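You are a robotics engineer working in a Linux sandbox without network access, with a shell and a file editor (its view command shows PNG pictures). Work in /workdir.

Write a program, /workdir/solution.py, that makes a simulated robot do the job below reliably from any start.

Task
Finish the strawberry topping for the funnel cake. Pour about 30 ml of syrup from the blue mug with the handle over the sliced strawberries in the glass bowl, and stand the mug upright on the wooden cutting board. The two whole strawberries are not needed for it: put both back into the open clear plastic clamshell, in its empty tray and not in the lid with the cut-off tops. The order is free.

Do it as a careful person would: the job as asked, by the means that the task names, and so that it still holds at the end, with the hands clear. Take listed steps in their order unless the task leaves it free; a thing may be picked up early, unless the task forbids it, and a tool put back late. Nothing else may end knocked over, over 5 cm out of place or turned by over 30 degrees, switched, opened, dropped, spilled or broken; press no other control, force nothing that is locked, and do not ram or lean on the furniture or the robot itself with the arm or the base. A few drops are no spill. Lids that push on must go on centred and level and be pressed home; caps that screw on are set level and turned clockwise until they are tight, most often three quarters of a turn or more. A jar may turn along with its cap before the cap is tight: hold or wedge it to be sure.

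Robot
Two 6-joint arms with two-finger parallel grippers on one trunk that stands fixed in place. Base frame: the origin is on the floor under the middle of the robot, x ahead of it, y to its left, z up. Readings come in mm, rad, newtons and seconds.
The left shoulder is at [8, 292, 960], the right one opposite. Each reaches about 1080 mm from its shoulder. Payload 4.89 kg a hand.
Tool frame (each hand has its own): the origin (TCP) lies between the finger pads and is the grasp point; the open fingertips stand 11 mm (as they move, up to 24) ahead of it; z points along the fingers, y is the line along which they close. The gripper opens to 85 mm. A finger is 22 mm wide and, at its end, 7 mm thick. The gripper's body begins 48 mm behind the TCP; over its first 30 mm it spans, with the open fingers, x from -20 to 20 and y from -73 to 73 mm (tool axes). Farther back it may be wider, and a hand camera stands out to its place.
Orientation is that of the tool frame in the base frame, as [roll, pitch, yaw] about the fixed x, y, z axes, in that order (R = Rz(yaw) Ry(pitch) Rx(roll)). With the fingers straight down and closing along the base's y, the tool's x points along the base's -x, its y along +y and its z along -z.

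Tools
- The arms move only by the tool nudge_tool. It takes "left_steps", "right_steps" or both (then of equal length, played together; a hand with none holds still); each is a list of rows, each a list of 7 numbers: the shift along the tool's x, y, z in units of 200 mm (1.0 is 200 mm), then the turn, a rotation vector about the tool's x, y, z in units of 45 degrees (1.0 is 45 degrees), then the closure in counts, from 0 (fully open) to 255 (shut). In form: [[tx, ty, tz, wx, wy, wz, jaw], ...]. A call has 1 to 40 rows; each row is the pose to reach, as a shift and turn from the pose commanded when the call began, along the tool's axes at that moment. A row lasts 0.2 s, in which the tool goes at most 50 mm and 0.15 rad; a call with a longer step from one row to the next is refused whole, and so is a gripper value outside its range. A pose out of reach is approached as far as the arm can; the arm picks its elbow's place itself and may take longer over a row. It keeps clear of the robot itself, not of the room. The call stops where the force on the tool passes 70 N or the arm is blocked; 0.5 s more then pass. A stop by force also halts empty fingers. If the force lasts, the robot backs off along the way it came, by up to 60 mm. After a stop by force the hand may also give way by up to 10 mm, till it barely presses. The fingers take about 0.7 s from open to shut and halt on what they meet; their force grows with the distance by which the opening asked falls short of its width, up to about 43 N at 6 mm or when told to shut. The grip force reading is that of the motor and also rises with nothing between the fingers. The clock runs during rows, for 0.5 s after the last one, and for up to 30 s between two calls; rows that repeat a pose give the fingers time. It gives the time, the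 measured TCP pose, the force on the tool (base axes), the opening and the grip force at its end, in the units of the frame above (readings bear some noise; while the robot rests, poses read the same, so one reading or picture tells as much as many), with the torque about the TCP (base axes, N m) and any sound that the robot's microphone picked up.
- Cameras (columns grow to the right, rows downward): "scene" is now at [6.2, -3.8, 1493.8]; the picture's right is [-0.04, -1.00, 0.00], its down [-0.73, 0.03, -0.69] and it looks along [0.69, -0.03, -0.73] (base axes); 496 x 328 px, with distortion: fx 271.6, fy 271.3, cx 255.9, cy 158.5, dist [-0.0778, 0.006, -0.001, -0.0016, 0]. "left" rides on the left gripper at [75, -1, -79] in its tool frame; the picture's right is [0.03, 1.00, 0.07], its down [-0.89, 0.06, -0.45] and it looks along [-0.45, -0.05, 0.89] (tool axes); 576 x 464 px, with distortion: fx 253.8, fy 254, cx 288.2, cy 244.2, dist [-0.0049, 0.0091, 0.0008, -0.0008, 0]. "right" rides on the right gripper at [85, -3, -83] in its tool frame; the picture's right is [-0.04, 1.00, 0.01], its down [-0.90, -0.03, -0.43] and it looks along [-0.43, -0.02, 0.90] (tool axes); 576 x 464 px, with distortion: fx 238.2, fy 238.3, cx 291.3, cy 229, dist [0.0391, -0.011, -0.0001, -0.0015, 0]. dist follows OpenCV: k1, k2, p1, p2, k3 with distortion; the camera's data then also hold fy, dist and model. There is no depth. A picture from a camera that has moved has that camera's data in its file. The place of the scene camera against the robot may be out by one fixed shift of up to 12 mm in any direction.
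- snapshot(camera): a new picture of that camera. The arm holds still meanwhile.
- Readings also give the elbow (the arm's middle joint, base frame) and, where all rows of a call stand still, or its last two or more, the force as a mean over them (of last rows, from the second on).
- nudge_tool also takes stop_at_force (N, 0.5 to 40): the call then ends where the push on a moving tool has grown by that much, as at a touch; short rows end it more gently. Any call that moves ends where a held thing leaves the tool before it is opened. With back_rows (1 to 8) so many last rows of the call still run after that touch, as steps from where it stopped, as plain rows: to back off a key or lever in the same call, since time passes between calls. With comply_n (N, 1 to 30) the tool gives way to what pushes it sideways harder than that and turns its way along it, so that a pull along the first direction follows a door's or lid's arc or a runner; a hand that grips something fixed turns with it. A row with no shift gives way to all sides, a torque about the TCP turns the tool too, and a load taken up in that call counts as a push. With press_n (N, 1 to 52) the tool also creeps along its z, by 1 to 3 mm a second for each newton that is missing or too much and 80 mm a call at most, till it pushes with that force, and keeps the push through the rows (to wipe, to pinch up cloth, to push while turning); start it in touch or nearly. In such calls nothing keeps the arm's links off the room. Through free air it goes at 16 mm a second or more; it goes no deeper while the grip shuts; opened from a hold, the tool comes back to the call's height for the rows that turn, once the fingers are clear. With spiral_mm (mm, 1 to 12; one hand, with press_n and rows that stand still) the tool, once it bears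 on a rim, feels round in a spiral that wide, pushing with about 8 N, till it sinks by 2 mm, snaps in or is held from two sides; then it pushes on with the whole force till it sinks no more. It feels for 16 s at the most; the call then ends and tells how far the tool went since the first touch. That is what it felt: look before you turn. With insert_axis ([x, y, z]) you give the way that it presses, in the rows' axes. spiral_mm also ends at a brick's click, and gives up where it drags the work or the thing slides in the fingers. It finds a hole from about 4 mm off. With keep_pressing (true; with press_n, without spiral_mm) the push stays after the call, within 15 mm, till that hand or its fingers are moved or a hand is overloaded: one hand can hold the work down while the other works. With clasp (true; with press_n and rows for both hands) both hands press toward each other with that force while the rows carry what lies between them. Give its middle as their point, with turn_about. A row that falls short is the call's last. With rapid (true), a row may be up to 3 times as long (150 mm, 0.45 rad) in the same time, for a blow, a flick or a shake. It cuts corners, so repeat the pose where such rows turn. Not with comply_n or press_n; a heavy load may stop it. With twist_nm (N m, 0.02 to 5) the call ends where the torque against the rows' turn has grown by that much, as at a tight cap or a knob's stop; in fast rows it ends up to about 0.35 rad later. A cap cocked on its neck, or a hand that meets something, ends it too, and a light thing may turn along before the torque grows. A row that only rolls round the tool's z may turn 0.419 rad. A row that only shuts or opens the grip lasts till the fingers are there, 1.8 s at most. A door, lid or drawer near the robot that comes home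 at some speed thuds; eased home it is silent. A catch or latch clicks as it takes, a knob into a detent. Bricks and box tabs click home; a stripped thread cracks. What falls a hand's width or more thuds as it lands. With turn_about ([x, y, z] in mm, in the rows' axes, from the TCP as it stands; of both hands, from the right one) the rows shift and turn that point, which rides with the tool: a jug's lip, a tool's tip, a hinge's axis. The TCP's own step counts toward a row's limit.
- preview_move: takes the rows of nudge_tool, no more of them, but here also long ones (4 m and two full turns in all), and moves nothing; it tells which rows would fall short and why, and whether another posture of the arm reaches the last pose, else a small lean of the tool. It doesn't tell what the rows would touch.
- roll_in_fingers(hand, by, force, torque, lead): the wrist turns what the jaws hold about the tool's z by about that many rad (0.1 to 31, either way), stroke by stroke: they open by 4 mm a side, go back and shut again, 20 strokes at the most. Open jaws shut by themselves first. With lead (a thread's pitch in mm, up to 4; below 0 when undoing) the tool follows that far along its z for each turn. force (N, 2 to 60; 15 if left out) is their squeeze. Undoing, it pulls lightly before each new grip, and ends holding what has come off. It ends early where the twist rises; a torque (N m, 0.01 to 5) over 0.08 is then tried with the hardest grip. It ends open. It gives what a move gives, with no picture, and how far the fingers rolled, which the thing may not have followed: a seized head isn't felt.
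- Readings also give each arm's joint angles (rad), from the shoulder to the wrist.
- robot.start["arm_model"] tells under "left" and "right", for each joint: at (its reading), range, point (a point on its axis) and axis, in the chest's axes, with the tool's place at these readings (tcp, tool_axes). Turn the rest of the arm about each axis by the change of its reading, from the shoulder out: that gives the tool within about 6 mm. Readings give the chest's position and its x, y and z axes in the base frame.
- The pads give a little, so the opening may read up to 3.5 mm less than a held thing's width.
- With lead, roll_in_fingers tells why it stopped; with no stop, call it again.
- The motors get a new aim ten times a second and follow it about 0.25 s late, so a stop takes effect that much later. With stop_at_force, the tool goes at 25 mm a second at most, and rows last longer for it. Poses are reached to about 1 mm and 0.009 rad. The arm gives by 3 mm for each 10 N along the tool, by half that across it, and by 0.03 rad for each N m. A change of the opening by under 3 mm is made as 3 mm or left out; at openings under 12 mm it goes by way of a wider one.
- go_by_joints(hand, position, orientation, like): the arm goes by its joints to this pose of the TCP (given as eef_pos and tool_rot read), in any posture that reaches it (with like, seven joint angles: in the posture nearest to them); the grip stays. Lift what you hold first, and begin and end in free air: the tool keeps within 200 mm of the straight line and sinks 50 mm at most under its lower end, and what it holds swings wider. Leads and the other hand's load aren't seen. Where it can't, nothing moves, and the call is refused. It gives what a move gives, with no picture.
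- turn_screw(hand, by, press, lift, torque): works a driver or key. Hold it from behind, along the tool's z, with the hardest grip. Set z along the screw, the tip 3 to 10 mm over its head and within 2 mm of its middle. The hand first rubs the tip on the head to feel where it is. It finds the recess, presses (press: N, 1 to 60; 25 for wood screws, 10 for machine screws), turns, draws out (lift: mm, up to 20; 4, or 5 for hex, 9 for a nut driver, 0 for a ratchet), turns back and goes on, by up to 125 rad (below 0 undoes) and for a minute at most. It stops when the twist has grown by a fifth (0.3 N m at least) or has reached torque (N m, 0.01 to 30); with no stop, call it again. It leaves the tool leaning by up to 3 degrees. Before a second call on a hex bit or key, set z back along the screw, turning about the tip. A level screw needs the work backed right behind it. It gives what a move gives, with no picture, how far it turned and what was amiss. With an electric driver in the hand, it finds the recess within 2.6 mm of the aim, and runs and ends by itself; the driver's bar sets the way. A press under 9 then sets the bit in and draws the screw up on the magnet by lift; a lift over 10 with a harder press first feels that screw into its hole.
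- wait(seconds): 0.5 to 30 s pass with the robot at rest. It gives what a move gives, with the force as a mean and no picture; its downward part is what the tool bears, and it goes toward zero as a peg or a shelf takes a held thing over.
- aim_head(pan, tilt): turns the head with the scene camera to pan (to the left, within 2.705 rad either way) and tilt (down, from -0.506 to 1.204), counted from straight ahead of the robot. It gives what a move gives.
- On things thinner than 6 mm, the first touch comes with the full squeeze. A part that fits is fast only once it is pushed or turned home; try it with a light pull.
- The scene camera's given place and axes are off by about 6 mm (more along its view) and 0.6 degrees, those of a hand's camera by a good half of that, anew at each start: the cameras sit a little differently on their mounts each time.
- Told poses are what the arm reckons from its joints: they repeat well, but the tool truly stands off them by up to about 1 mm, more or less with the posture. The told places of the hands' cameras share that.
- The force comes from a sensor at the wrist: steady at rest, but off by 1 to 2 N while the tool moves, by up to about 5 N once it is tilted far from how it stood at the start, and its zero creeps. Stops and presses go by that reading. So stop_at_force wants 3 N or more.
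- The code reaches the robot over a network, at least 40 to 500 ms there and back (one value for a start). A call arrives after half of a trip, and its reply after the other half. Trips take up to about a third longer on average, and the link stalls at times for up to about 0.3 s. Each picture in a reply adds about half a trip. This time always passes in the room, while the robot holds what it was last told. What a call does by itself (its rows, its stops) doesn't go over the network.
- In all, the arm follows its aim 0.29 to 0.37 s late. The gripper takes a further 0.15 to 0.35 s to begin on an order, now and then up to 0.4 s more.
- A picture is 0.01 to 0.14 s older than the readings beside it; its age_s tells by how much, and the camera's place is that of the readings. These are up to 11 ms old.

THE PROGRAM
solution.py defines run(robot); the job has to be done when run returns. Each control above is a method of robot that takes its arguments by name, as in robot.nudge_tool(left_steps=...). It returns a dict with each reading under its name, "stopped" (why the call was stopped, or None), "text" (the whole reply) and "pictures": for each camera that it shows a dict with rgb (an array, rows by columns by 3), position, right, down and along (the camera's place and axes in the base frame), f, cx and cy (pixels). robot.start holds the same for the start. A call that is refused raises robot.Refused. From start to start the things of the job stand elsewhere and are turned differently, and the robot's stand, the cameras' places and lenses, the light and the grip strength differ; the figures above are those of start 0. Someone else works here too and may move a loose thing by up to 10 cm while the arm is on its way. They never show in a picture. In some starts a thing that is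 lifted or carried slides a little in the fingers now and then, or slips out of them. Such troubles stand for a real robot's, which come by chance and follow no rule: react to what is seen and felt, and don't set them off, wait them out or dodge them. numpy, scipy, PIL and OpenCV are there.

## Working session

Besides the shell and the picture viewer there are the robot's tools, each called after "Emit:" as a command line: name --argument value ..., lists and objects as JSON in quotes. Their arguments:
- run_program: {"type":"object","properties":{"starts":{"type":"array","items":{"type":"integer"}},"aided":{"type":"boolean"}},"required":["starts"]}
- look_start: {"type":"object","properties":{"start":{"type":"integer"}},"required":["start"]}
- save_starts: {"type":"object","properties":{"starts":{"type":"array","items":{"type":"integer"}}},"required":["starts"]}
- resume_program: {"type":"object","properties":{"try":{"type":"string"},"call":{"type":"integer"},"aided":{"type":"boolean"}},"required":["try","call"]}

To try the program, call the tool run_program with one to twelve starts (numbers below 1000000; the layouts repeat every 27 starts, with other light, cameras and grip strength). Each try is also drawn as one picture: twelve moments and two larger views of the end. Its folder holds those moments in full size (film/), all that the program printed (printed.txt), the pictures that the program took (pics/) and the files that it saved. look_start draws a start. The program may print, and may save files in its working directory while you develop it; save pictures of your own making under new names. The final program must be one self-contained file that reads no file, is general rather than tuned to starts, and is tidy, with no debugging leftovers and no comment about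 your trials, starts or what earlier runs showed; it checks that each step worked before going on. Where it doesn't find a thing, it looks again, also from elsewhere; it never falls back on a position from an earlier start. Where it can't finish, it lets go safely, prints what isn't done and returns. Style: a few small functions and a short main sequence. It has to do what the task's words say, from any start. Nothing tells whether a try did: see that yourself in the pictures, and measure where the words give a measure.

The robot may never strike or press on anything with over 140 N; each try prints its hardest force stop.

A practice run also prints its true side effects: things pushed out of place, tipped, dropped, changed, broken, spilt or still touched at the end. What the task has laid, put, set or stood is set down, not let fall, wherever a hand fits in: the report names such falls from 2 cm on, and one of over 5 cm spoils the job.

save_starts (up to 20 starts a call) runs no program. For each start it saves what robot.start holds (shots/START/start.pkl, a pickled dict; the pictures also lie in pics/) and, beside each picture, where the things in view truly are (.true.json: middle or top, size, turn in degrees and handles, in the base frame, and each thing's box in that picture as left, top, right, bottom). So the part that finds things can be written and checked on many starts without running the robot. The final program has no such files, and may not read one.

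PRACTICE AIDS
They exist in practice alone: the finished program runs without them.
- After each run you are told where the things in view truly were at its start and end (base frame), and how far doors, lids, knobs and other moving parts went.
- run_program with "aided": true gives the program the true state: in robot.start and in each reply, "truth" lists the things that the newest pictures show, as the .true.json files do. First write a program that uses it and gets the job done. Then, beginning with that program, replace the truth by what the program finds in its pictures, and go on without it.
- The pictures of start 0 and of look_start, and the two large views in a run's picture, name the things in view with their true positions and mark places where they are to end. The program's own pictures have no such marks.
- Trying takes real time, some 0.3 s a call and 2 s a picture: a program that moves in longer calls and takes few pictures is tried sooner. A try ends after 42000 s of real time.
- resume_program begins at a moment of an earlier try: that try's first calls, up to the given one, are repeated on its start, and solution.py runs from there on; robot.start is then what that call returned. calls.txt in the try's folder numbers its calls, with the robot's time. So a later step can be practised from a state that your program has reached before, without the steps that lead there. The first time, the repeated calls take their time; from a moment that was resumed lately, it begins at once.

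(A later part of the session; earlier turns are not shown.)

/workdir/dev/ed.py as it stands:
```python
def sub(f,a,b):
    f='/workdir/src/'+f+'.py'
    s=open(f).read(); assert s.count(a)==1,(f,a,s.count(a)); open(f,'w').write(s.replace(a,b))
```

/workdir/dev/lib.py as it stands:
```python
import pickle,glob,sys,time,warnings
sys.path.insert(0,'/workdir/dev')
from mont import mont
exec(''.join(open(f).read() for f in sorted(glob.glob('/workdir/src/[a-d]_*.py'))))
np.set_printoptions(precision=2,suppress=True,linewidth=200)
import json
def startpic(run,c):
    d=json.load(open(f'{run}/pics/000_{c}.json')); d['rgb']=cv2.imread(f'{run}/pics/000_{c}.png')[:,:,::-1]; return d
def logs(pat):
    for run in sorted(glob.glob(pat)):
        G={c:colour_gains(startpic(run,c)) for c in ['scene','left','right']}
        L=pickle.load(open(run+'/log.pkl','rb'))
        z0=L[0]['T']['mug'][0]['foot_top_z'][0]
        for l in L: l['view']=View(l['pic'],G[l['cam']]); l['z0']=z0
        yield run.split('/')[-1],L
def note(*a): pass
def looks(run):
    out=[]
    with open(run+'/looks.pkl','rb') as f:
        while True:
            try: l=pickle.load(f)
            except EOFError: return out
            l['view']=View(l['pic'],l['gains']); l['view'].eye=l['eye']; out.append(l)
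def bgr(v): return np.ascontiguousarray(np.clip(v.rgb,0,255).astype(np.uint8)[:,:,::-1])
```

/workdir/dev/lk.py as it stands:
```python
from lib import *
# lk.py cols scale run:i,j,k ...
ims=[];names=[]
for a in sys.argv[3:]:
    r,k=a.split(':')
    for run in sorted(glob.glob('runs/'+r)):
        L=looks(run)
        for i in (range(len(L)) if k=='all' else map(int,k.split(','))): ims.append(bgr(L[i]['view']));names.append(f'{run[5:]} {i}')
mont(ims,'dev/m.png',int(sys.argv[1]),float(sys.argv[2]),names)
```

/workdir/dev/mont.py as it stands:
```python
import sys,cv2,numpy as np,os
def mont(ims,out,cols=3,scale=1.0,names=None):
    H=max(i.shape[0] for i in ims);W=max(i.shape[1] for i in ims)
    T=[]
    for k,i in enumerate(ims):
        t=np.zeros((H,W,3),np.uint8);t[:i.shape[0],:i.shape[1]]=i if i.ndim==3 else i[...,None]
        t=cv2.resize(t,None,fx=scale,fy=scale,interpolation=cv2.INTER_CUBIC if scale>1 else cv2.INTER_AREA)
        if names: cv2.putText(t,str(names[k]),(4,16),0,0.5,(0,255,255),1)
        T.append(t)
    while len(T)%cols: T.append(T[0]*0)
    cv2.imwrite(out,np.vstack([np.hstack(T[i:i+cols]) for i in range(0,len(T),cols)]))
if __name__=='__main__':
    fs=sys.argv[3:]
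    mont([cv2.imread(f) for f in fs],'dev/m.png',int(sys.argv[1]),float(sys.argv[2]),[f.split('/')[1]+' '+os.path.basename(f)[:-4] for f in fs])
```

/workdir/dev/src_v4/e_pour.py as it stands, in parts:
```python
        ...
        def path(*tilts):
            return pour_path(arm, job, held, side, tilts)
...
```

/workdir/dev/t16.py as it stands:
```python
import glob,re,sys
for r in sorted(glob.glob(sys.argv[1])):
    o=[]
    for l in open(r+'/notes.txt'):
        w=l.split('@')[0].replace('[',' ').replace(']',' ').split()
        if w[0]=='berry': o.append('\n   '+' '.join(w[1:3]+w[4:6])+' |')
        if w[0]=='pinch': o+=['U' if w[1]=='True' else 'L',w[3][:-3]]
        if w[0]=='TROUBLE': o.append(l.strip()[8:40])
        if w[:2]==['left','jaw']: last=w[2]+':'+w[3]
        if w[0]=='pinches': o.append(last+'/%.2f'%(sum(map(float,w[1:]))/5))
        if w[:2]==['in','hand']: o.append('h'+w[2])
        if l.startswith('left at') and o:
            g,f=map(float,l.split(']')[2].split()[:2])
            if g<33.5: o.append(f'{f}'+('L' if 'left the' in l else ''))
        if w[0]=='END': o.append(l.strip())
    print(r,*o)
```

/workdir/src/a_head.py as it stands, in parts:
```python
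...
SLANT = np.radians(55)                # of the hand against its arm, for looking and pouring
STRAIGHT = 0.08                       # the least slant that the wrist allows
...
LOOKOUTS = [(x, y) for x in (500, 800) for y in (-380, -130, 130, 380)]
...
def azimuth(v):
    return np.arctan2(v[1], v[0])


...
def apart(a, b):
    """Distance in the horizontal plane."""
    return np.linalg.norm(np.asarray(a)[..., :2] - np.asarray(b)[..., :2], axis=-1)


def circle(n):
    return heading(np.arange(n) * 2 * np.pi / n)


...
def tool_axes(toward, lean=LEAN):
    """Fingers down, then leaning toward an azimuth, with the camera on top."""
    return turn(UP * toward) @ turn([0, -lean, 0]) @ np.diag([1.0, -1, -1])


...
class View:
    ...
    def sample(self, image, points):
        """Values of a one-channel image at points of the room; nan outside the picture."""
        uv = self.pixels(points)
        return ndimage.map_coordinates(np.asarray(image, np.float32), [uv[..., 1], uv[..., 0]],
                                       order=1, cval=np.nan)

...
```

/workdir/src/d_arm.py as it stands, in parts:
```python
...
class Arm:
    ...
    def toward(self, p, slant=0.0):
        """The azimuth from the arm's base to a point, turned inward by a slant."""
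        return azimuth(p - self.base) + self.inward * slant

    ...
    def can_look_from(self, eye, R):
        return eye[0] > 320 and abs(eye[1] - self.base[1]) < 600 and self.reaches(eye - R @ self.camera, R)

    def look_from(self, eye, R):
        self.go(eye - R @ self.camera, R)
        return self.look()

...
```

```bash
cd /workdir && python3 dev/t16.py 'runs/024*' | cut -c1-230; grep -v '^left at\|^right at\|^option' runs/024_start163/notes.txt | head -40 | cut -c1-120; python3 dev/lk.py 3 0.8 '024_start163:2,3,4,5,6,7'
```

```text
runs/024_start162 
   598.4 17.6 28.64 39.25 | L 90 30.4:30.4/0.02 29.7:29.6/0.42 0.1 0.2 h1.0 0.0 h1.0 0.1 h1.0 0.4 0.2 
   589.1 355.9 28.03 32.23 | U 89 26.:26.4/0.28 0.2 0.2 h0.99 0.2 h1.0 0.7 h1.0 0.1 0.3 END @195s/3min
runs/024_start163 no upright mug with syrup is in  no upright mug with syrup is in  no upright mug with syrup is in  no upright mug with syrup is in  
   568.4 29.7 27.01 37.76 | L 89 30.4:30.2/0.06 29.7:29.5/0.62 0.6 0.3 h1.0 0.8 h1.0 0.2 h1.0 0.6 0.2 
   408.5 220.2 27.28 31.63 | U 89 26.:26.3/0.40 0.7 0.8 h0.97 0.7 h1.0 0.5 h0.92 0.2 0.5 END @340s/6min
runs/024_start164 
   526.6 50.8 25.85 30.52 | U 90 26.:26.4/0.44 0.5 0.1 h1.0 0.7 h1.0 0.4 h1.0 0.3 0.1 
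   522.3 -55. 26.27 36.66 | L 90 30.4:30.4/0.06 29.7:30.4/0.08 29.:29.4/0.52 0.0 0.1 h1.0 0.7 h1.0 0.6 h1.0 0.3 0.4 END @254s/4min
runs/024_start165 
   491. 24.3 26.97 36.95 | L 90 30.4:30.4/0.02 29.7:29.4/0.32 0.7 0.1 h0.98 0.4 h1.0 0.4 h1.0 0.2 0.2 
   571.8 363.2 24.84 30.73 | U 90 26.:26.4/0.66 0.6 0.3 h0.93 0.6 h0.83 0.5 h0.96 0.4 0.3 END @180s/4min
runs/024_start167 
   517.3 148.8 27.26 30.24 | U 89 26.:26.5/0.14 25.4:26.0/0.70 0.8 0.9 h0.96 0.7 h0.77 1.1 h0.97 1.1 1.2 
   540.4 -59.5 27.59 38.15 | L 88 30.4:30.0/0.04 29.7:30.0/0.08 29.:29.6/0.26 0.4 0.5 h1.0 0.4 h1.0 1.0 h1.0 0.3 0.4 END @173s/3min
runs/024_start169 
   574.7 27.1 29.07 39.26 | L 88 30.4:30.4/0.06 29.7:29.6/0.24 0.6 0.2 h1.0 0.6 h1.0 0.5 h1.0 0.2 0.2 
   714.6 204.8 28.37 32.36 | U 89 26.:26.4/0.36 0.4 0.5 h0.91 0.1 h0.97 0.3 h0.97 0.5 0.6 END @228s/4min
runs/024_start171 
   689.4 84.7 28.27 32.24 | U 88 26.:26.2/0.26 0.5 0.8 h0.99 0.3 h0.97 0.1 h1.0 0.0 0.3 
   523.4 -78.3 29.05 39.61 | L 89 30.4:30.4/0.02 29.7:29.7/0.46 0.5 0.0 h1.0 0.1 h1.0 0.6 h1.0 0.7 0.7 END @229s/4min
runs/024_start172 
   606.2 71. 27.73 38.16 | L 89 30.4:30.5/0.04 29.7:29.5/0.22 0.4 0.5 h0.94 0.6 h1.0 0.8 h1.0 0.2 0.4 
   509.7 328.3 27.39 30.9 | U 89 26.:26.8/0.86 0.6 0.5 h0.97 0.7 h0.97 0.8 h0.99 1.1 0.7 END @171s/3min
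runs/024_start173 
   504.6 20.5 26.06 30.03 | U 88 26.:26.5/0.48 0.1 0.6 h1.0 0.7 h1.0 0.4 h1.0 0.5 0.4 
   561.9 -10.1 27.45 37.18 | L 89 30.4:30.4/0.04 29.7:29.6/0.28 0.2 0.1 h1.0 0.0 h0.92 0.5 h0.88 0.6 0.1 END @182s/3min
runs/024_start174 
   438.4 -30.8 25.86 30.78 | U 90 26.:26.5/0.34 0.6 0.1 h0.86 0.2 h0.88 0.3 h0.95 0.7 0.6 
   588.6 -42.2 26.85 36.99 | L 90 30.4:30.5/0.04 29.7:29.5/0.36 0.5 0.3 h0.94 0.0 h0.84 0.4 h0.87 0.3 0.2 END @155s/3min
runs/024_start176 
   494. 206.4 27.11 31.4 | U 89 26.:26.9/0.72 1.0 1.1 h0.93 1.0 h0.99 1.0 h1.0 0.6 0.4 
   462.6 4.4 28.37 38.25 | L 88 30.4:30.4/0.08 29.7:29.7/0.34 0.0 0.3 h1.0 0.0 h1.0 0.7 h1.0 0.1 0.5 END @172s/4min
runs/024_start178 
   596.1 14.9 28.51 38.69 | L 90 30.4:30.4/0.08 29.7:29.5/0.46 0.4 0.2 h1.0 1.0 h1.0 0.1 h1.0 0.2 0.0 
   788.9 230.9 27.78 32.27 | U 89 26.:26.5/0.18 25.4:27.2/1.32 1.2 1.1 h1.0 1.0 h0.96 1.0 h1.0 1.2 1.4 END @185s/3min
LOOK 0 [('mug', [634.0, -481.0, 939.0], -90.0, 0), (' bowl', [863.0, -68.0, 935.0], -87.0, 0), ('berry', [569.0, 32.0, 9
board [857.1 -75.6 918. ] 374.55 514.38 96.0 @8s/0min
LOOK 1 [('mug', [634.0, -481.0, 939.0], -90.0, 0), (' bowl', [863.0, -68.0, 935.0], -87.0, 0), ('berry', [569.0, 32.0, 9
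board [853.  -77.9 918. ] 375.14 516.78 100.0 @11s/0min
LOOK 2 [('mug', [634.0, -481.0, 939.0], -90.0, 0), (' bowl', [863.0, -68.0, 935.0], -87.0, 0), ('berry', [569.0, 32.0, 9
pool [ 318.7 -422.5  941. ] @14s/0min
pool [ 908.5 -411.6  941. ] @14s/0min
LOOK 3 [('mug', [634.0, -481.0, 939.0], -90.0, 0), (' bowl', [863.0, -68.0, 935.0], -87.0, 0), ('berry', [569.0, 32.0, 9
LOOK 4 [('mug', [634.0, -481.0, 939.0], -90.0, 0), (' bowl', [863.0, -68.0, 935.0], -87.0, 0), ('berry', [569.0, 32.0, 9
pool [584.7 319.7 941. ] @21s/0min
pool [ 356.9 -259.5  941. ] @21s/0min
LOOK 5 [('mug', [634.0, -481.0, 939.0], -90.0, 0), (' bowl', [863.0, -68.0, 935.0], -87.0, 0), ('berry', [569.0, 32.0, 9
LOOK 6 [('mug', [634.0, -481.0, 939.0], -90.0, 0), (' bowl', [863.0, -68.0, 935.0], -87.0, 0), ('berry', [569.0, 32.0, 9
pool [595.1 342.2 941. ] @28s/0min
pool [400.8 -42.5 941. ] @28s/0min
LOOK 7 [('mug', [634.0, -481.0, 939.0], -90.0, 0), (' bowl', [863.0, -68.0, 935.0], -87.0, 0), ('berry', [569.0, 32.0, 9
LOOK 8 [('mug', [634.0, -481.0, 939.0], -90.0, 0), (' bowl', [863.0, -68.0, 935.0], -87.0, 0), ('berry', [569.0, 32.0, 9
LOOK 9 [('mug', [634.0, -481.0, 939.0], -90.0, 0), (' bowl', [863.0, -68.0, 935.0], -87.0, 0), ('berry', [569.0, 32.0, 9
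pool [ 641.3 -204.4  941. ] @37s/1min
LOOK 10 [('mug', [634.0, -481.0, 939.0], -90.0, 0), (' bowl', [863.0, -68.0, 935.0], -87.0, 0), ('berry', [569.0, 32.0, 
pool [603.1 325.  941. ] @39s/1min
TROUBLE no upright mug with syrup is in sight @39s/1min
right jaw [99.3] 85.3 0.0 @42s/1min
right jaw [85] 85.3 0.0 @45s/1min
LOOK 11 [('mug', [634.0, -481.0, 939.0], -90.0, 0), (' bowl', [863.0, -68.0, 935.0], -87.0, 0), ('berry', [569.0, 32.0, 
board [858.4 -74.5 909.5] 382.23 526.02 98.49 @47s/1min
LOOK 12 [('mug', [634.0, -481.0, 939.0], -90.0, 0), (' bowl', [863.0, -68.0, 935.0], -87.0, 0), ('berry', [569.0, 32.0, 
board [855.7 -76.  909.5] 382.38 526.5 102.08 @49s/1min
LOOK 13 [('mug', [634.0, -481.0, 939.0], -90.0, 0), (' bowl', [863.0, -68.0, 935.0], -87.0, 0), ('berry', [569.0, 32.0, 
pool [ 908.7 -410.2  941. ] @52s/1min
LOOK 14 [('mug', [634.0, -481.0, 939.0], -90.0, 0), (' bowl', [863.0, -68.0, 935.0], -87.0, 0), ('berry', [569.0, 32.0, 
pool [ 307.9 -429.3  941. ] @57s/1min
LOOK 15 [('mug', [634.0, -481.0, 939.0], -90.0, 0), (' bowl', [863.0, -68.0, 935.0], -87.0, 0), ('berry', [569.0, 32.0, 
pool [589.2 316.8 941. ] @61s/1min
pool [ 355.3 -262.7  941. ] @61s/1min
LOOK 16 [('mug', [634.0, -481.0, 939.0], -90.0, 0), (' bowl', [863.0, -68.0, 935.0], -87.0, 0), ('berry', [569.0, 32.0, 
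LOOK 17 [('mug', [634.0, -481.0, 939.0], -90.0, 0), (' bowl', [863.0, -68.0, 935.0], -87.0, 0), ('berry', [569.0, 32.0, 
pool [594.5 341.2 941. ] @67s/1min
pool [398.2 -42.4 941. ] @67s/1min
LOOK 18 [('mug', [634.0, -481.0, 939.0], -90.0, 0), (' bowl', [863.0, -68.0, 935.0], -87.0, 0), ('berry', [569.0, 32.0, 
```

View /workdir/dev/m.png

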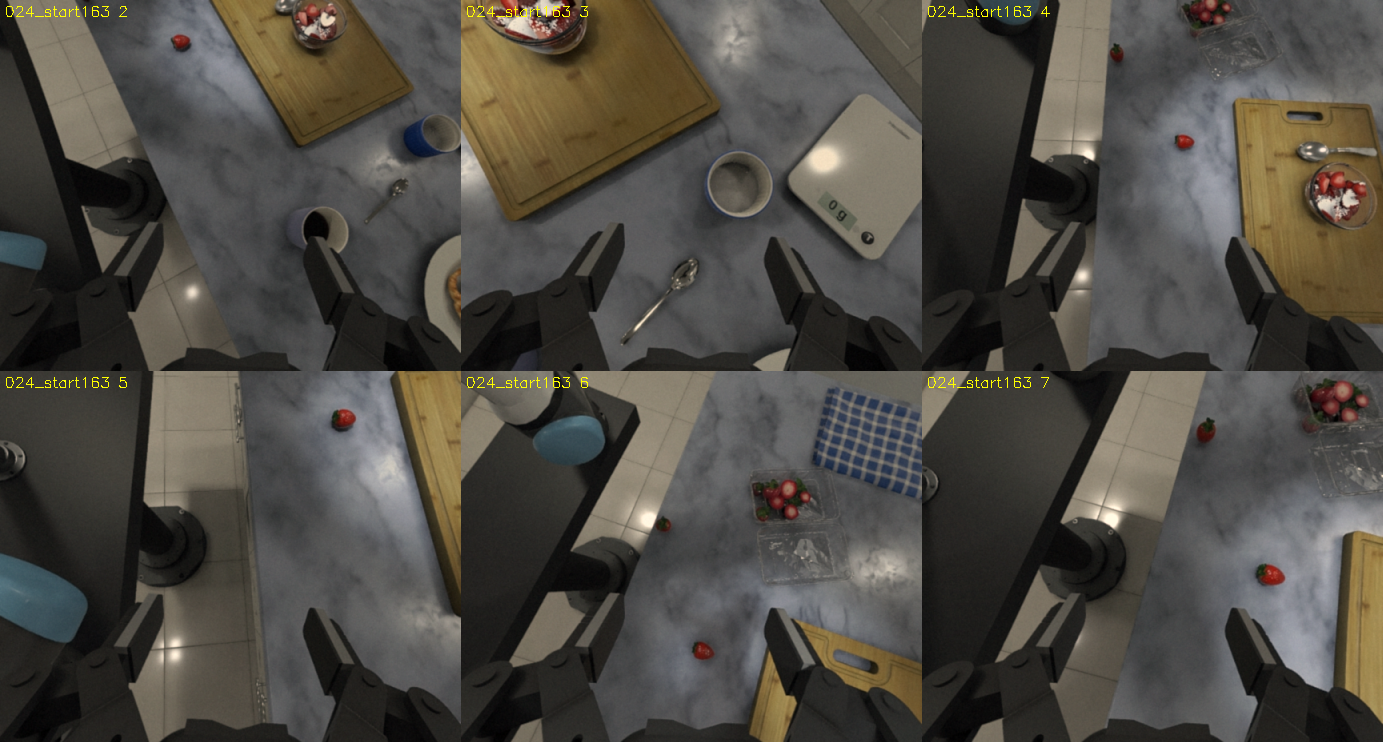

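```bash
cd /workdir && cat > dev/t35.py <<'E'
from lib import *
L=[l for l in looks('runs/024_start163') if l['cam']=='right']
g=np.max([l['view'].rgb[...,1] for l in L],0); sd=np.std([l['view'].rgb[...,0] for l in L],0)
hand=ndimage.binary_closing(np.pad(sd<14,10,'edge'),iterations=4)[10:-10,10:-10]; hand[:260]=0
hand=ndimage.binary_dilation(hand,iterations=5)
l=L[0]; cam=l['view'].axes@l['R']; v=l['view']
base=np.array(pickle.load(open('shots/0/start.pkl','rb'))['arm_model']['right']['point'][0],float)
def cover(views):
    rows=[]
    for x in range(780,370,-30):
        row=''
        for y in range(0,-661,-20):
            n=0
            for (ex,ey),s in views:
                eye=np.array([ex,ey,1320.]); R=tool_axes(azimuth(eye-base)+s); v.eye=eye; v.axes=cam@R.T
                top=np.array([x,y,995.])
                h=v.sample(hand,top+36*circle(16))
                n+= apart(top,eye)<230 and not np.isnan(h).any() and h.max()<0.5
            row+=str(n) if n else '.'
        rows.append(f'{x} '+row)
    return rows
A=cover([(p,SLANT) for p in LOOKOUTS]); B=cover([(p,s) for p in LOOKOUTS for s in (SLANT,STRAIGHT)])
P=[(x,y) for x in (450,750) for y in (-480,-240,0,240,480)]
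C=cover([(p,s) for p in P for s in (SLANT,STRAIGHT)])
for r in zip(A,B,C): print(*r,sep='   ')
print(base)
E
python3 dev/t35.py; python3 - <<'E'
import json,glob
for f in sorted(glob.glob('/workdir/shots/*/pics/*scene.true.json'))[:17]:
    d=json.load(open(f)); d=d if isinstance(d,list) else d.get('things',d)
    print(f.split('/')[3],[(t['name'],t.get('centre'),t.get('size'),t.get('foot_top_z')) for t in d if 'tub' in t['name']])
E
```

```text
780 111111111111111111111.............   780 222222222222111112221.............   780 22222222222224233222222221.1111111
750 11111111111111111111..............   750 21111111222111111111..............   750 24222222222224222111122222..11....
720 11112111111111111111111...........   720 11113222231111112222222...........   720 2322221111222322111111211.........
690 1222211..11112211111111111........   690 13333221122223322222222222........   690 .2222111111..22111111.............
660 222221....1222221111111...........   660 3333321111244443232222211111......   660 11333111332222322111222222222.....
630 222222....112222111111............   630 33333311113344442222221111111.....   630 11132444332221122444222222222222..
600 12221221.1111122211.11............   600 23332332.223223332212211111111....   600 111144333322211144443222222222222.
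570 1111.11..1111111111111............   570 2222122113322222222222..111111....   570 2213233333311113344433222222211111
540 11111...111111111111..............   540 222221112322222222221.11.1...11...   540 1243222233232122232232322121111111
510 111111111111111111111.............   510 222222223222222222222.11..........   510 .332222222122233322222222222111111
480 121111112111111111111.............   480 232222223222111112221.............   480 23222222222223222222222222.1111111
450 11111111111111111111..............   450 22111121222111111111..............   450 24222222222224221111112222.111....
420 111111...1111111..................   420 211111...2211111..................   420 2322222311222321111111221.........
390 111111...1111111..................   390 211111...2111111..................   390 122222111111.2111111..............
[  60. -420.    0.]
0 []
1 []
10 []
11 []
12 []
13 []
14 []
15 []
16 []
2 []
3 []
4 []
5 []
6 []
7 []
8 []
9 []
```

```bash
cd /workdir && cat > dev/t36.py <<'E'
from lib import *
ims=[cv2.imread(f'shots/{k}/pics/000_scene.png') for k in (0,1,2,9,10,14)]
mont(ims,'dev/m.png',3,1,['0','1','2','9','10','14'])
E
python3 dev/t36.py; sed -i 's/^P=.*/P=[(x,y) for x in (500,800) for y in (-580,-380,-130,130,380)]/' dev/t35.py; python3 dev/t35.py | cut -c83-
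```

```text
780 222222222222111112442111111222....
750 2111111122211111113211111...1.....
720 111132222311111122233331..2222222.
690 1333322112222332222333354422222222
660 3333321111244443232235543333222222
630 3333331111334444222244443333322222
600 23332332.2232233322344334333332112
570 2222122113322222222444223333331221
540 222221112322222222443222122223222.
510 2222222232222222224431221112222.11
480 232222223222111112332111111222...1
450 221111212221111111221111....1.....
420 211111...2211111...1111...........
390 211111...2111111...1111...........
```

View /workdir/dev/m.png

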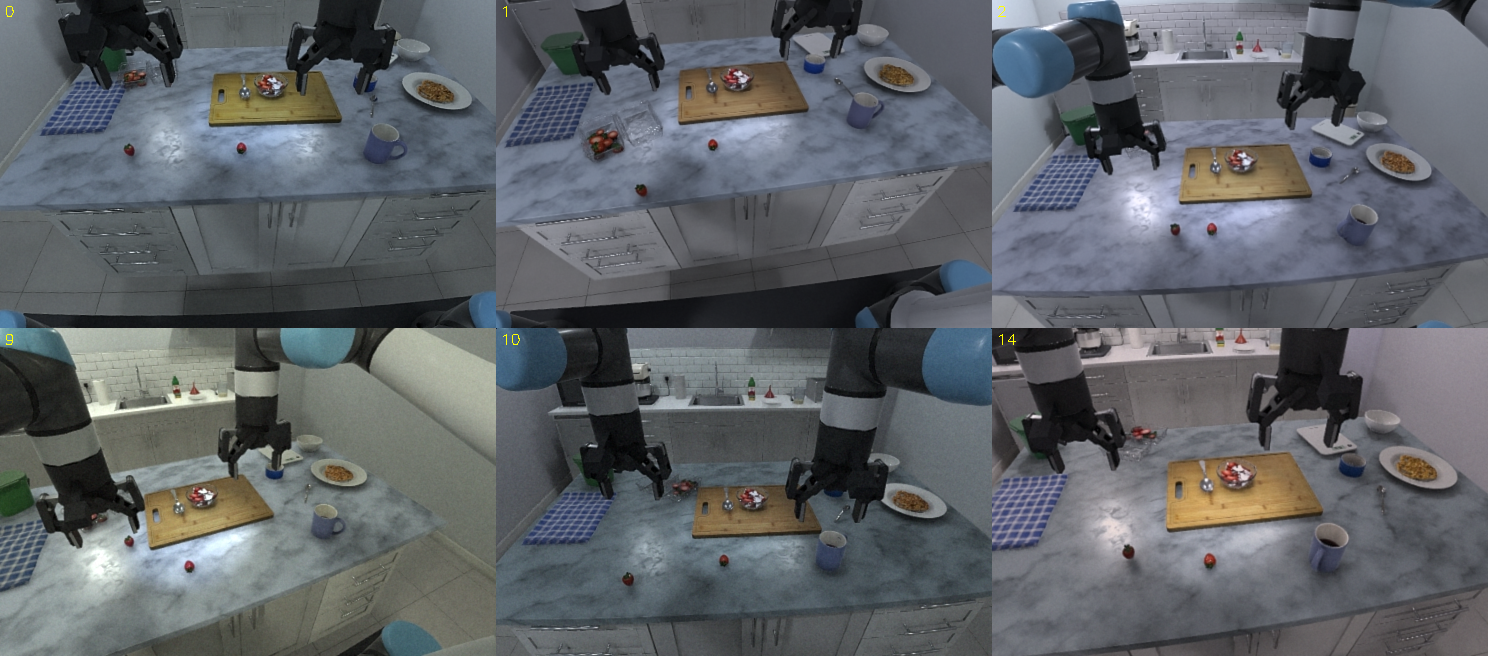

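```bash
cd /workdir && grep -n "^LOOKOUTS" src/a_head.py && python3 - <<'E'
import sys; sys.path.insert(0,'dev')
from ed import sub
sub('a_head','for x in (500, 800) for y in (-380, -130, 130, 380)]','for x in (370, 500, 800) for y in (-580, -380, -130, 130, 380)]')
sub('d_arm','''        """Views from high above the counter, beginning nearest to a point."""
''','''        """Views from high above, beginning nearest to a point; a second slant shows what the fingers hid."""
''')
sub('d_arm','''            R = tool_axes(self.toward(eye, SLANT))
            if self.can_look_from(eye, R):
                yield self.look_from(eye, R)
''','''            for slant in (SLANT, STRAIGHT):
                R = tool_axes(self.toward(eye, slant))
                if self.can_look_from(eye, R):
                    yield self.look_from(eye, R)
''')
sub('e_pour','job.mug.top if job.mug else arm.base','job.mug.top if job.mug else (500, -380)')
E
sed -i 's/^P=.*/P=LOOKOUTS/' dev/t35.py; python3 dev/t35.py | cut -c83-; python3 dev/build.py
```

```text
51:LOOKOUTS = [(x, y) for x in (500, 800) for y in (-380, -130, 130, 380)]
780 222222222222111112442111111222....
750 2111111122211111113211111...1.....
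720 111132222311111122233331..2222222.
690 1333322112222332222333354422222222
660 3333321111244443232235543333222222
630 3333331111334444222244443333322222
600 23332332.2232233322344334333332112
570 2444343224433244444666447555553443
540 4444422234335554446654664554454442
510 4444433343554444446675554445544233
480 4544333334543333345654444445552223
450 4432334135433333333655443333432111
420 4333231.34433333224452321222332222
390 43333322343333332245423211122221..

1024 lines
```

Emit:
run_program --starts '[189,190,191,193,195,196,197,198,199,202,204,205]'

```text
start 189: the program ran to its end; ended at 271 s after 240 calls; force stops 0; side effects: none; picture: runs/025_start189/film.png
truly, at the start (base frame, mm): mug middle [547.0, -404.0, 950.0], turned -129.0 degrees; glass bowl middle [888.0, -92.0, 946.0], turned -89.0 degrees; cutting board top [802.0, -123.0, 920.0], turned -89.0 degrees; strawberry middle [598.0, 18.0, 915.0], turned -89.0 degrees; strawberry clamshell middle [1086.0, 354.0, 921.0], turned 104.0 degrees; strawberry middle [588.0, 357.0, 923.0], turned 79.0 degrees; strawberry slice middle [855.0, -132.0, 966.0], turned -120.0 degrees; strawberry slice middle [847.0, -90.0, 960.0], turned 1.0 degrees
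truly, at the end (base frame, mm): mug middle [790.0, -226.0, 968.0], turned -110.0 degrees; glass bowl middle [888.0, -92.0, 946.0], turned -89.0 degrees; cutting board top [802.0, -123.0, 920.0], turned -89.0 degrees; strawberry middle [1109.0, 325.0, 919.0], turned 95.0 degrees; strawberry clamshell middle [1086.0, 354.0, 921.0], turned 104.0 degrees; strawberry middle [1024.0, 360.0, 916.0], turned -129.0 degrees
truly, parts that move: top utensil unit drawer slides from 0 (shut) to 475 (open) mm: 0 at the start, 0 to 0 on the way, 0 at the end; clamshell lid turns from 0 (shut) to 180 (open) degrees: 178.8 at the start, 178.8 to 179 on the way, 179 at the end; left island cupboard door turns from 0 (shut) to 108 (open) degrees: 0 at the start, 0 to 0 on the way, 0 at the end; scraps tub lid turns from 0 (shut) to 108 (open) degrees: -0 at the start, -0 to -0 on the way, -0 at the end; top cutlery unit drawer slides from 0 (shut) to 475 (open) mm: 0 at the start, 0 to 0 on the way, 0 at the end; scraps tub handle turns from -138 (shut) to 138 (open) degrees: -138 at the start, -138 to -138 on the way, -138 at the end; second cutlery unit drawer slides from 0 (shut) to 475 (open) mm: 0 at the start, 0 to 0 on the way, 0 at the end
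Both strawberries lie in the tray.
Poured 32 ml; the mug stands on the board.

start 190: the program ran to its end; ended at 275 s after 240 calls; force stops 0; side effects: none; picture: runs/025_start190/film.png
truly, at the start (base frame, mm): mug middle [634.0, -481.0, 939.0], turned -90.0 degrees; glass bowl middle [863.0, -68.0, 935.0], turned -87.0 degrees; cutting board top [778.0, -102.0, 910.0], turned -87.0 degrees; strawberry middle [569.0, 32.0, 904.0], turned -87.0 degrees; strawberry clamshell middle [688.0, 274.0, 910.0], turned 116.0 degrees; strawberry middle [407.0, 223.0, 913.0], turned -158.0 degrees
truly, at the end (base frame, mm): mug middle [786.0, -206.0, 957.0], turned -62.0 degrees; glass bowl middle [863.0, -68.0, 935.0], turned -87.0 degrees; cutting board top [778.0, -102.0, 910.0], turned -87.0 degrees; strawberry middle [713.0, 294.0, 906.0], turned 79.0 degrees; strawberry clamshell middle [688.0, 274.0, 910.0], turned 116.0 degrees; strawberry middle [692.0, 258.0, 907.0], turned -76.0 degrees; strawberry top middle [562.0, 383.0, 904.0], turned 99.0 degrees; strawberry top middle [586.0, 390.0, 913.0], turned 81.0 degrees
truly, parts that move: kitchen scale tare button slides from 0 (shut) to 2 (open) mm: -0 at the start, -0 to -0 on the way, -0 at the end; top utensil unit drawer slides from 0 (shut) to 475 (open) mm: 0 at the start, 0 to 0 on the way, 0 at the end; clamshell lid turns from 0 (shut) to 180 (open) degrees: 180 at the start, 180 to 180 on the way, 180 at the end; second utensil unit drawer slides from 0 (shut) to 475 (open) mm: 0 at the start, 0 to 0 on the way, 0 at the end
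Both strawberries lie in the tray.
Poured 30 ml; the mug stands on the board.

start 191: the program ran to its end; ended at 263 s after 231 calls; force stops 0; side effects: none; picture: runs/025_start191/film.png
truly, at the start (base frame, mm): mug middle [414.0, -450.0, 944.0], turned 93.0 degrees; glass bowl middle [796.0, -201.0, 940.0], turned -97.0 degrees; cutting board top [706.0, -221.0, 914.0], turned -97.0 degrees; strawberry middle [522.0, -54.0, 909.0], turned -97.0 degrees; strawberry clamshell middle [1033.0, 179.0, 915.0], turned 19.0 degrees; strawberry middle [525.0, 52.0, 917.0], turned 3.0 degrees
truly, at the end (base frame, mm): mug middle [692.0, -296.0, 962.0], turned 67.0 degrees; glass bowl middle [795.0, -202.0, 940.0], turned -97.0 degrees; cutting board top [706.0, -221.0, 914.0], turned -97.0 degrees; strawberry middle [1034.0, 213.0, 911.0], turned 72.0 degrees; strawberry clamshell middle [1033.0, 179.0, 915.0], turned 19.0 degrees; strawberry middle [1028.0, 158.0, 911.0], turned 152.0 degrees
truly, parts that move: top cutlery unit drawer slides from 0 (shut) to 475 (open) mm: 0 at the start, 0 to 0 on the way, 0 at the end; scraps tub lid turns from 0 (shut) to 108 (open) degrees: -0 at the start, -0 to -0 on the way, -0 at the end; clamshell lid turns from 0 (shut) to 180 (open) degrees: 180 at the start, 180 to 180 on the way, 180 at the end; left island cupboard door turns from 0 (shut) to 108 (open) degrees: 0 at the start, 0 to 0 on the way, 0 at the end; top utensil unit drawer slides from 0 (shut) to 475 (open) mm: 0 at the start, 0 to 0 on the way, 0 at the end
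Both strawberries lie in the tray.
Poured 28 ml; the mug stands on the board.

start 193: the program ran to its end; ended at 278 s after 229 calls; force stops 0; side effects: none; picture: runs/025_start193/film.png
truly, at the start (base frame, mm): mug middle [519.0, -262.0, 941.0], turned 169.0 degrees; glass bowl middle [819.0, -244.0, 936.0], turned -95.0 degrees; cutting board top [730.0, -265.0, 911.0], turned -95.0 degrees; strawberry middle [542.0, -104.0, 906.0], turned -95.0 degrees; strawberry clamshell middle [927.0, 220.0, 912.0], turned -133.0 degrees; strawberry middle [473.0, 27.0, 914.0], turned 144.0 degrees
truly, at the end (base frame, mm): mug middle [727.0, -332.0, 959.0], turned 58.0 degrees; glass bowl middle [819.0, -244.0, 936.0], turned -95.0 degrees; cutting board top [730.0, -265.0, 911.0], turned -95.0 degrees; strawberry middle [906.0, 211.0, 909.0], turned 80.0 degrees; strawberry clamshell middle [927.0, 220.0, 912.0], turned -133.0 degrees; strawberry middle [968.0, 182.0, 908.0], turned 7.0 degrees
truly, parts that move: clamshell lid turns from 0 (shut) to 180 (open) degrees: 180 at the start, 180 to 180 on the way, 180 at the end
Both strawberries lie in the tray.
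Poured 31 ml; the mug stands on the board.

start 195: the program ran to its end; ended at 331 s after 238 calls; force stops 0; side effects: none; picture: runs/025_start195/film.png
truly, at the start (base frame, mm): mug middle [495.0, -182.0, 951.0], turned -175.0 degrees; glass bowl middle [868.0, -136.0, 947.0], turned -86.0 degrees; cutting board top [783.0, -171.0, 922.0], turned -86.0 degrees; strawberry middle [572.0, -40.0, 917.0], turned -86.0 degrees; strawberry clamshell middle [854.0, 290.0, 922.0], turned -101.0 degrees; strawberry middle [671.0, 219.0, 925.0], turned -112.0 degrees
truly, at the end (base frame, mm): mug middle [766.0, -277.0, 969.0], turned -141.0 degrees; glass bowl middle [868.0, -136.0, 947.0], turned -86.0 degrees; cutting board top [783.0, -171.0, 922.0], turned -86.0 degrees; strawberry middle [876.0, 255.0, 922.0], turned -125.0 degrees; strawberry clamshell middle [854.0, 290.0, 922.0], turned -101.0 degrees; strawberry middle [850.0, 315.0, 919.0], turned -116.0 degrees
truly, parts that move: kitchen scale tare button slides from 0 (shut) to 2 (open) mm: -0 at the start, -0 to -0 on the way, -0 at the end; clamshell lid turns from 0 (shut) to 180 (open) degrees: 180 at the start, 180 to 180 on the way, 180 at the end
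Both strawberries lie in the tray.
Poured 31 ml; the mug stands on the board.

start 196: the program ran to its end; ended at 262 s after 228 calls; force stops 0; side effects: none; picture: runs/025_start196/film.png
truly, at the start (base frame, mm): mug middle [560.0, -353.0, 940.0], turned -88.0 degrees; glass bowl middle [868.0, -82.0, 936.0], turned -89.0 degrees; cutting board top [782.0, -113.0, 911.0], turned -89.0 degrees; strawberry middle [577.0, 26.0, 905.0], turned -89.0 degrees; strawberry clamshell middle [683.0, 318.0, 911.0], turned 92.0 degrees; strawberry middle [715.0, 204.0, 914.0], turned -155.0 degrees
truly, at the end (base frame, mm): mug middle [778.0, -226.0, 958.0], turned -74.0 degrees; glass bowl middle [868.0, -82.0, 936.0], turned -89.0 degrees; cutting board top [782.0, -113.0, 911.0], turned -89.0 degrees; strawberry middle [704.0, 319.0, 907.0], turned 73.0 degrees; strawberry clamshell middle [683.0, 318.0, 911.0], turned 92.0 degrees; strawberry middle [674.0, 307.0, 907.0], turned -176.0 degrees; strawberry top middle [614.0, 471.0, 903.0], turned 70.0 degrees; strawberry top middle [639.0, 466.0, 915.0], turned 55.0 degrees
truly, parts that move: clamshell lid turns from 0 (shut) to 180 (open) degrees: 178.9 at the start, 178.9 to 179 on the way, 179 at the end; top utensil unit drawer slides from 0 (shut) to 475 (open) mm: 0 at the start, 0 to 0 on the way, 0 at the end
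Both strawberries lie in the tray.
Poured 33 ml; the mug stands on the board.

start 197: the program ran to its end; ended at 240 s after 229 calls; force stops 0; side effects: none; picture: runs/025_start197/film.png
truly, at the start (base frame, mm): mug middle [605.0, -447.0, 952.0], turned -27.0 degrees; glass bowl middle [868.0, -143.0, 948.0], turned -93.0 degrees; cutting board top [780.0, -168.0, 922.0], turned -93.0 degrees; strawberry middle [586.0, -13.0, 917.0], turned -93.0 degrees; strawberry clamshell middle [945.0, 225.0, 923.0], turned 10.0 degrees; strawberry middle [723.0, 133.0, 925.0], turned -145.0 degrees
truly, at the end (base frame, mm): mug middle [786.0, -256.0, 970.0], turned 30.0 degrees; glass bowl middle [868.0, -143.0, 948.0], turned -93.0 degrees; cutting board top [780.0, -168.0, 922.0], turned -93.0 degrees; strawberry middle [936.0, 180.0, 922.0], turned 78.0 degrees; strawberry clamshell middle [945.0, 225.0, 923.0], turned 10.0 degrees; strawberry middle [976.0, 247.0, 919.0], turned -46.0 degrees
truly, parts that move: top utensil unit drawer slides from 0 (shut) to 475 (open) mm: 0 at the start, 0 to 0 on the way, 0 at the end; clamshell lid turns from 0 (shut) to 180 (open) degrees: 180 at the start, 180 to 180 on the way, 180 at the end; top cutlery unit drawer slides from 0 (shut) to 475 (open) mm: 0 at the start, 0 to 0 on the way, 0 at the end; left island cupboard door turns from 0 (shut) to 108 (open) degrees: 0 at the start, 0 to 0 on the way, 0 at the end; scraps tub lid turns from 0 (shut) to 108 (open) degrees: -0 at the start, -0 to -0 on the way, -0 at the end; second cutlery unit drawer slides from 0 (shut) to 475 (open) mm: 0 at the start, 0 to 0 on the way, 0 at the end; second utensil unit drawer slides from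 0 (shut) to 475 (open) mm: 0 at the start, 0 to 0 on the way, 0 at the end
Both strawberries lie in the tray.
Poured 29 ml; the mug stands on the board.

start 198: the program ran to its end; ended at 266 s after 230 calls; force stops 0; side effects: none; picture: runs/025_start198/film.png
truly, at the start (base frame, mm): mug middle [473.0, -553.0, 952.0], turned -149.0 degrees; glass bowl middle [809.0, -204.0, 948.0], turned -92.0 degrees; cutting board top [722.0, -231.0, 922.0], turned -92.0 degrees; strawberry middle [525.0, -81.0, 917.0], turned -92.0 degrees; strawberry clamshell middle [988.0, 135.0, 923.0], turned 122.0 degrees; strawberry middle [691.0, 84.0, 925.0], turned 73.0 degrees
truly, at the end (base frame, mm): mug middle [700.0, -340.0, 970.0], turned -116.0 degrees; glass bowl middle [810.0, -204.0, 948.0], turned -92.0 degrees; cutting board top [722.0, -231.0, 922.0], turned -92.0 degrees; strawberry middle [968.0, 116.0, 918.0], turned 61.0 degrees; strawberry clamshell middle [988.0, 135.0, 923.0], turned 122.0 degrees; strawberry middle [998.0, 158.0, 919.0], turned 105.0 degrees
truly, parts that move: top utensil unit drawer slides from 0 (shut) to 475 (open) mm: 0 at the start, 0 to 0 on the way, 0 at the end; clamshell lid turns from 0 (shut) to 180 (open) degrees: 180 at the start, 180 to 180 on the way, 180 at the end; top cutlery unit drawer slides from 0 (shut) to 475 (open) mm: 0 at the start, 0 to 0 on the way, 0 at the end; left island cupboard door turns from 0 (shut) to 108 (open) degrees: 0 at the start, 0 to 0 on the way, 0 at the end; second utensil unit drawer slides from 0 (shut) to 475 (open) mm: 0 at the start, 0 to 0 on the way, 0 at the end
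Both strawberries lie in the tray.
Poured 29 ml; the mug stands on the board.

start 199: the program ran to its end; ended at 250 s after 242 calls; force stops 0; side effects: none; picture: runs/025_start199/film.png
truly, at the start (base frame, mm): mug middle [626.0, -268.0, 956.0], turned -54.0 degrees; glass bowl middle [909.0, -23.0, 952.0], turned -85.0 degrees; cutting board top [824.0, -60.0, 927.0], turned -85.0 degrees; strawberry middle [611.0, 67.0, 921.0], turned -85.0 degrees; strawberry clamshell middle [1095.0, 403.0, 927.0], turned -116.0 degrees; strawberry middle [514.0, 328.0, 929.0], turned 106.0 degrees
truly, at the end (base frame, mm): mug middle [832.0, -171.0, 974.0], turned -61.0 degrees; glass bowl middle [909.0, -23.0, 952.0], turned -85.0 degrees; cutting board top [824.0, -60.0, 927.0], turned -85.0 degrees; strawberry middle [1112.0, 410.0, 925.0], turned 74.0 degrees; strawberry clamshell middle [1094.0, 404.0, 927.0], turned -115.0 degrees; strawberry middle [1040.0, 415.0, 923.0], turned 134.0 degrees
truly, parts that move: clamshell lid turns from 0 (shut) to 180 (open) degrees: 180 at the start, 180 to 180 on the way, 180 at the end; top cutlery unit drawer slides from 0 (shut) to 475 (open) mm: 0 at the start, 0 to 0 on the way, 0 at the end; scraps tub handle turns from -138 (shut) to 138 (open) degrees: -138 at the start, -138 to -138 on the way, -138 at the end; scraps tub lid turns from 0 (shut) to 108 (open) degrees: -0 at the start, -0 to -0 on the way, -0 at the end; second cutlery unit drawer slides from 0 (shut) to 475 (open) mm: 0 at the start, 0 to 0 on the way, 0 at the end; top utensil unit drawer slides from 0 (shut) to 475 (open) mm: 0 at the start, 0 to 0 on the way, 0 at the end; kitchen scale tare button slides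 from 0 (shut) to 2 (open) mm: -0 at the start, -0 to -0 on the way, -0 at the end
Both strawberries lie in the tray.
Poured 34 ml; the mug stands on the board.

start 202: the program ran to its end; ended at 266 s after 238 calls; force stops 0; side effects: none; picture: runs/025_start202/film.png
truly, at the start (base frame, mm): mug middle [574.0, -522.0, 954.0], turned -138.0 degrees; glass bowl middle [840.0, -111.0, 949.0], turned -84.0 degrees; cutting board top [756.0, -149.0, 924.0], turned -84.0 degrees; strawberry middle [541.0, -26.0, 919.0], turned -84.0 degrees; strawberry clamshell middle [894.0, 346.0, 925.0], turned 25.0 degrees; strawberry middle [485.0, 242.0, 927.0], turned -176.0 degrees; strawberry slice middle [810.0, -155.0, 970.0], turned -116.0 degrees; strawberry slice middle [799.0, -113.0, 964.0], turned 6.0 degrees; strawberry slice middle [808.0, -96.0, 962.0], turned 163.0 degrees; strawberry slice middle [832.0, -146.0, 964.0], turned 16.0 degrees; strawberry slice middle [824.0, -113.0, 960.0], turned 5.0 degrees; strawberry slice middle [836.0, -107.0, 966.0], turned -76.0 degrees; strawberry slice middle [820.0, -79.0, 956.0], turned -42.0 degrees; strawberry slice middle [852.0, -143.0, 961.0], turned -27.0 degrees; strawberry slice middle [837.0, -84.0, 963.0], turned 116.0 degrees; strawberry slice middle [856.0, -119.0, 966.0], turned 132.0 degrees
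truly, at the end (base frame, mm): mug middle [758.0, -263.0, 972.0], turned -105.0 degrees; glass bowl middle [840.0, -111.0, 949.0], turned -84.0 degrees; cutting board top [756.0, -149.0, 924.0], turned -84.0 degrees; strawberry middle [886.0, 362.0, 921.0], turned 84.0 degrees; strawberry clamshell middle [894.0, 346.0, 925.0], turned 25.0 degrees; strawberry middle [928.0, 295.0, 920.0], turned 88.0 degrees
truly, parts that move: kitchen scale tare button slides from 0 (shut) to 2 (open) mm: -0 at the start, -0 to -0 on the way, -0 at the end; top utensil unit drawer slides from 0 (shut) to 475 (open) mm: 0 at the start, 0 to 0 on the way, 0 at the end; clamshell lid turns from 0 (shut) to 180 (open) degrees: 180 at the start, 180 to 180 on the way, 180 at the end; scraps tub lid turns from 0 (shut) to 108 (open) degrees: -0 at the start, -0 to -0 on the way, -0 at the end; top cutlery unit drawer slides from 0 (shut) to 475 (open) mm: 0 at the start, 0 to 0 on the way, 0 at the end; second cutlery unit drawer slides from 0 (shut) to 475 (open) mm: 0 at the start, 0 to 0 on the way, 0 at the end; left island cupboard door turns from 0 (shut) to 108 (open) degrees: 0 at the start, 0 to 0 on the way, 0 at the end; second utensil unit drawer slides from 0 (shut) to 475 (open) mm: 0 at the start, 0 to 0 on the way, 0 at the end
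Both strawberries lie in the tray.
Poured 31 ml; the mug stands on the board.

start 204: the program ran to its end; ended at 253 s after 232 calls; force stops 0; side effects: none; picture: runs/025_start204/film.png
truly, at the start (base frame, mm): mug middle [464.0, -487.0, 955.0], turned -179.0 degrees; glass bowl middle [820.0, -184.0, 951.0], turned -89.0 degrees; cutting board top [734.0, -214.0, 925.0], turned -89.0 degrees; strawberry middle [530.0, -72.0, 920.0], turned -89.0 degrees; strawberry clamshell middle [828.0, 155.0, 926.0], turned 93.0 degrees; strawberry middle [463.0, 103.0, 928.0], turned 83.0 degrees
truly, at the end (base frame, mm): mug middle [717.0, -323.0, 973.0], turned -146.0 degrees; glass bowl middle [820.0, -184.0, 951.0], turned -89.0 degrees; cutting board top [734.0, -214.0, 925.0], turned -89.0 degrees; strawberry middle [823.0, 152.0, 922.0], turned 63.0 degrees; strawberry clamshell middle [828.0, 155.0, 926.0], turned 94.0 degrees; strawberry middle [891.0, 148.0, 922.0], turned 42.0 degrees
truly, parts that move: top utensil unit drawer slides from 0 (shut) to 475 (open) mm: 0 at the start, 0 to 0 on the way, 0 at the end; clamshell lid turns from 0 (shut) to 180 (open) degrees: 180 at the start, 180 to 180 on the way, 180 at the end; top cutlery unit drawer slides from 0 (shut) to 475 (open) mm: 0 at the start, 0 to 0 on the way, 0 at the end
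Both strawberries lie in the tray.
Poured 32 ml; the mug stands on the board.

start 205: the program ran to its end; ended at 337 s after 232 calls; force stops 0; side effects: none; picture: runs/025_start205/film.png
truly, at the start (base frame, mm): mug middle [637.0, -161.0, 945.0], turned -55.0 degrees; glass bowl middle [898.0, -70.0, 940.0], turned -84.0 degrees; cutting board top [815.0, -108.0, 915.0], turned -84.0 degrees; strawberry middle [599.0, 15.0, 910.0], turned -84.0 degrees; strawberry clamshell middle [979.0, 404.0, 916.0], turned 139.0 degrees; strawberry middle [791.0, 231.0, 918.0], turned -3.0 degrees
truly, at the end (base frame, mm): mug middle [827.0, -229.0, 963.0], turned -64.0 degrees; glass bowl middle [898.0, -69.0, 940.0], turned -84.0 degrees; cutting board top [815.0, -108.0, 915.0], turned -84.0 degrees; strawberry middle [1000.0, 430.0, 912.0], turned 87.0 degrees; strawberry clamshell middle [979.0, 404.0, 916.0], turned 139.0 degrees; strawberry middle [980.0, 370.0, 914.0], turned -127.0 degrees
truly, parts that move: clamshell lid turns from 0 (shut) to 180 (open) degrees: 178.9 at the start, 178.8 to 178.9 on the way, 178.8 at the end; scraps tub lid turns from 0 (shut) to 108 (open) degrees: -0 at the start, -0 to -0 on the way, -0 at the end; top cutlery unit drawer slides from 0 (shut) to 475 (open) mm: 0 at the start, 0 to 0 on the way, 0 at the end
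Both strawberries lie in the tray.
Poured 34 ml; the mug stands on the board.
```

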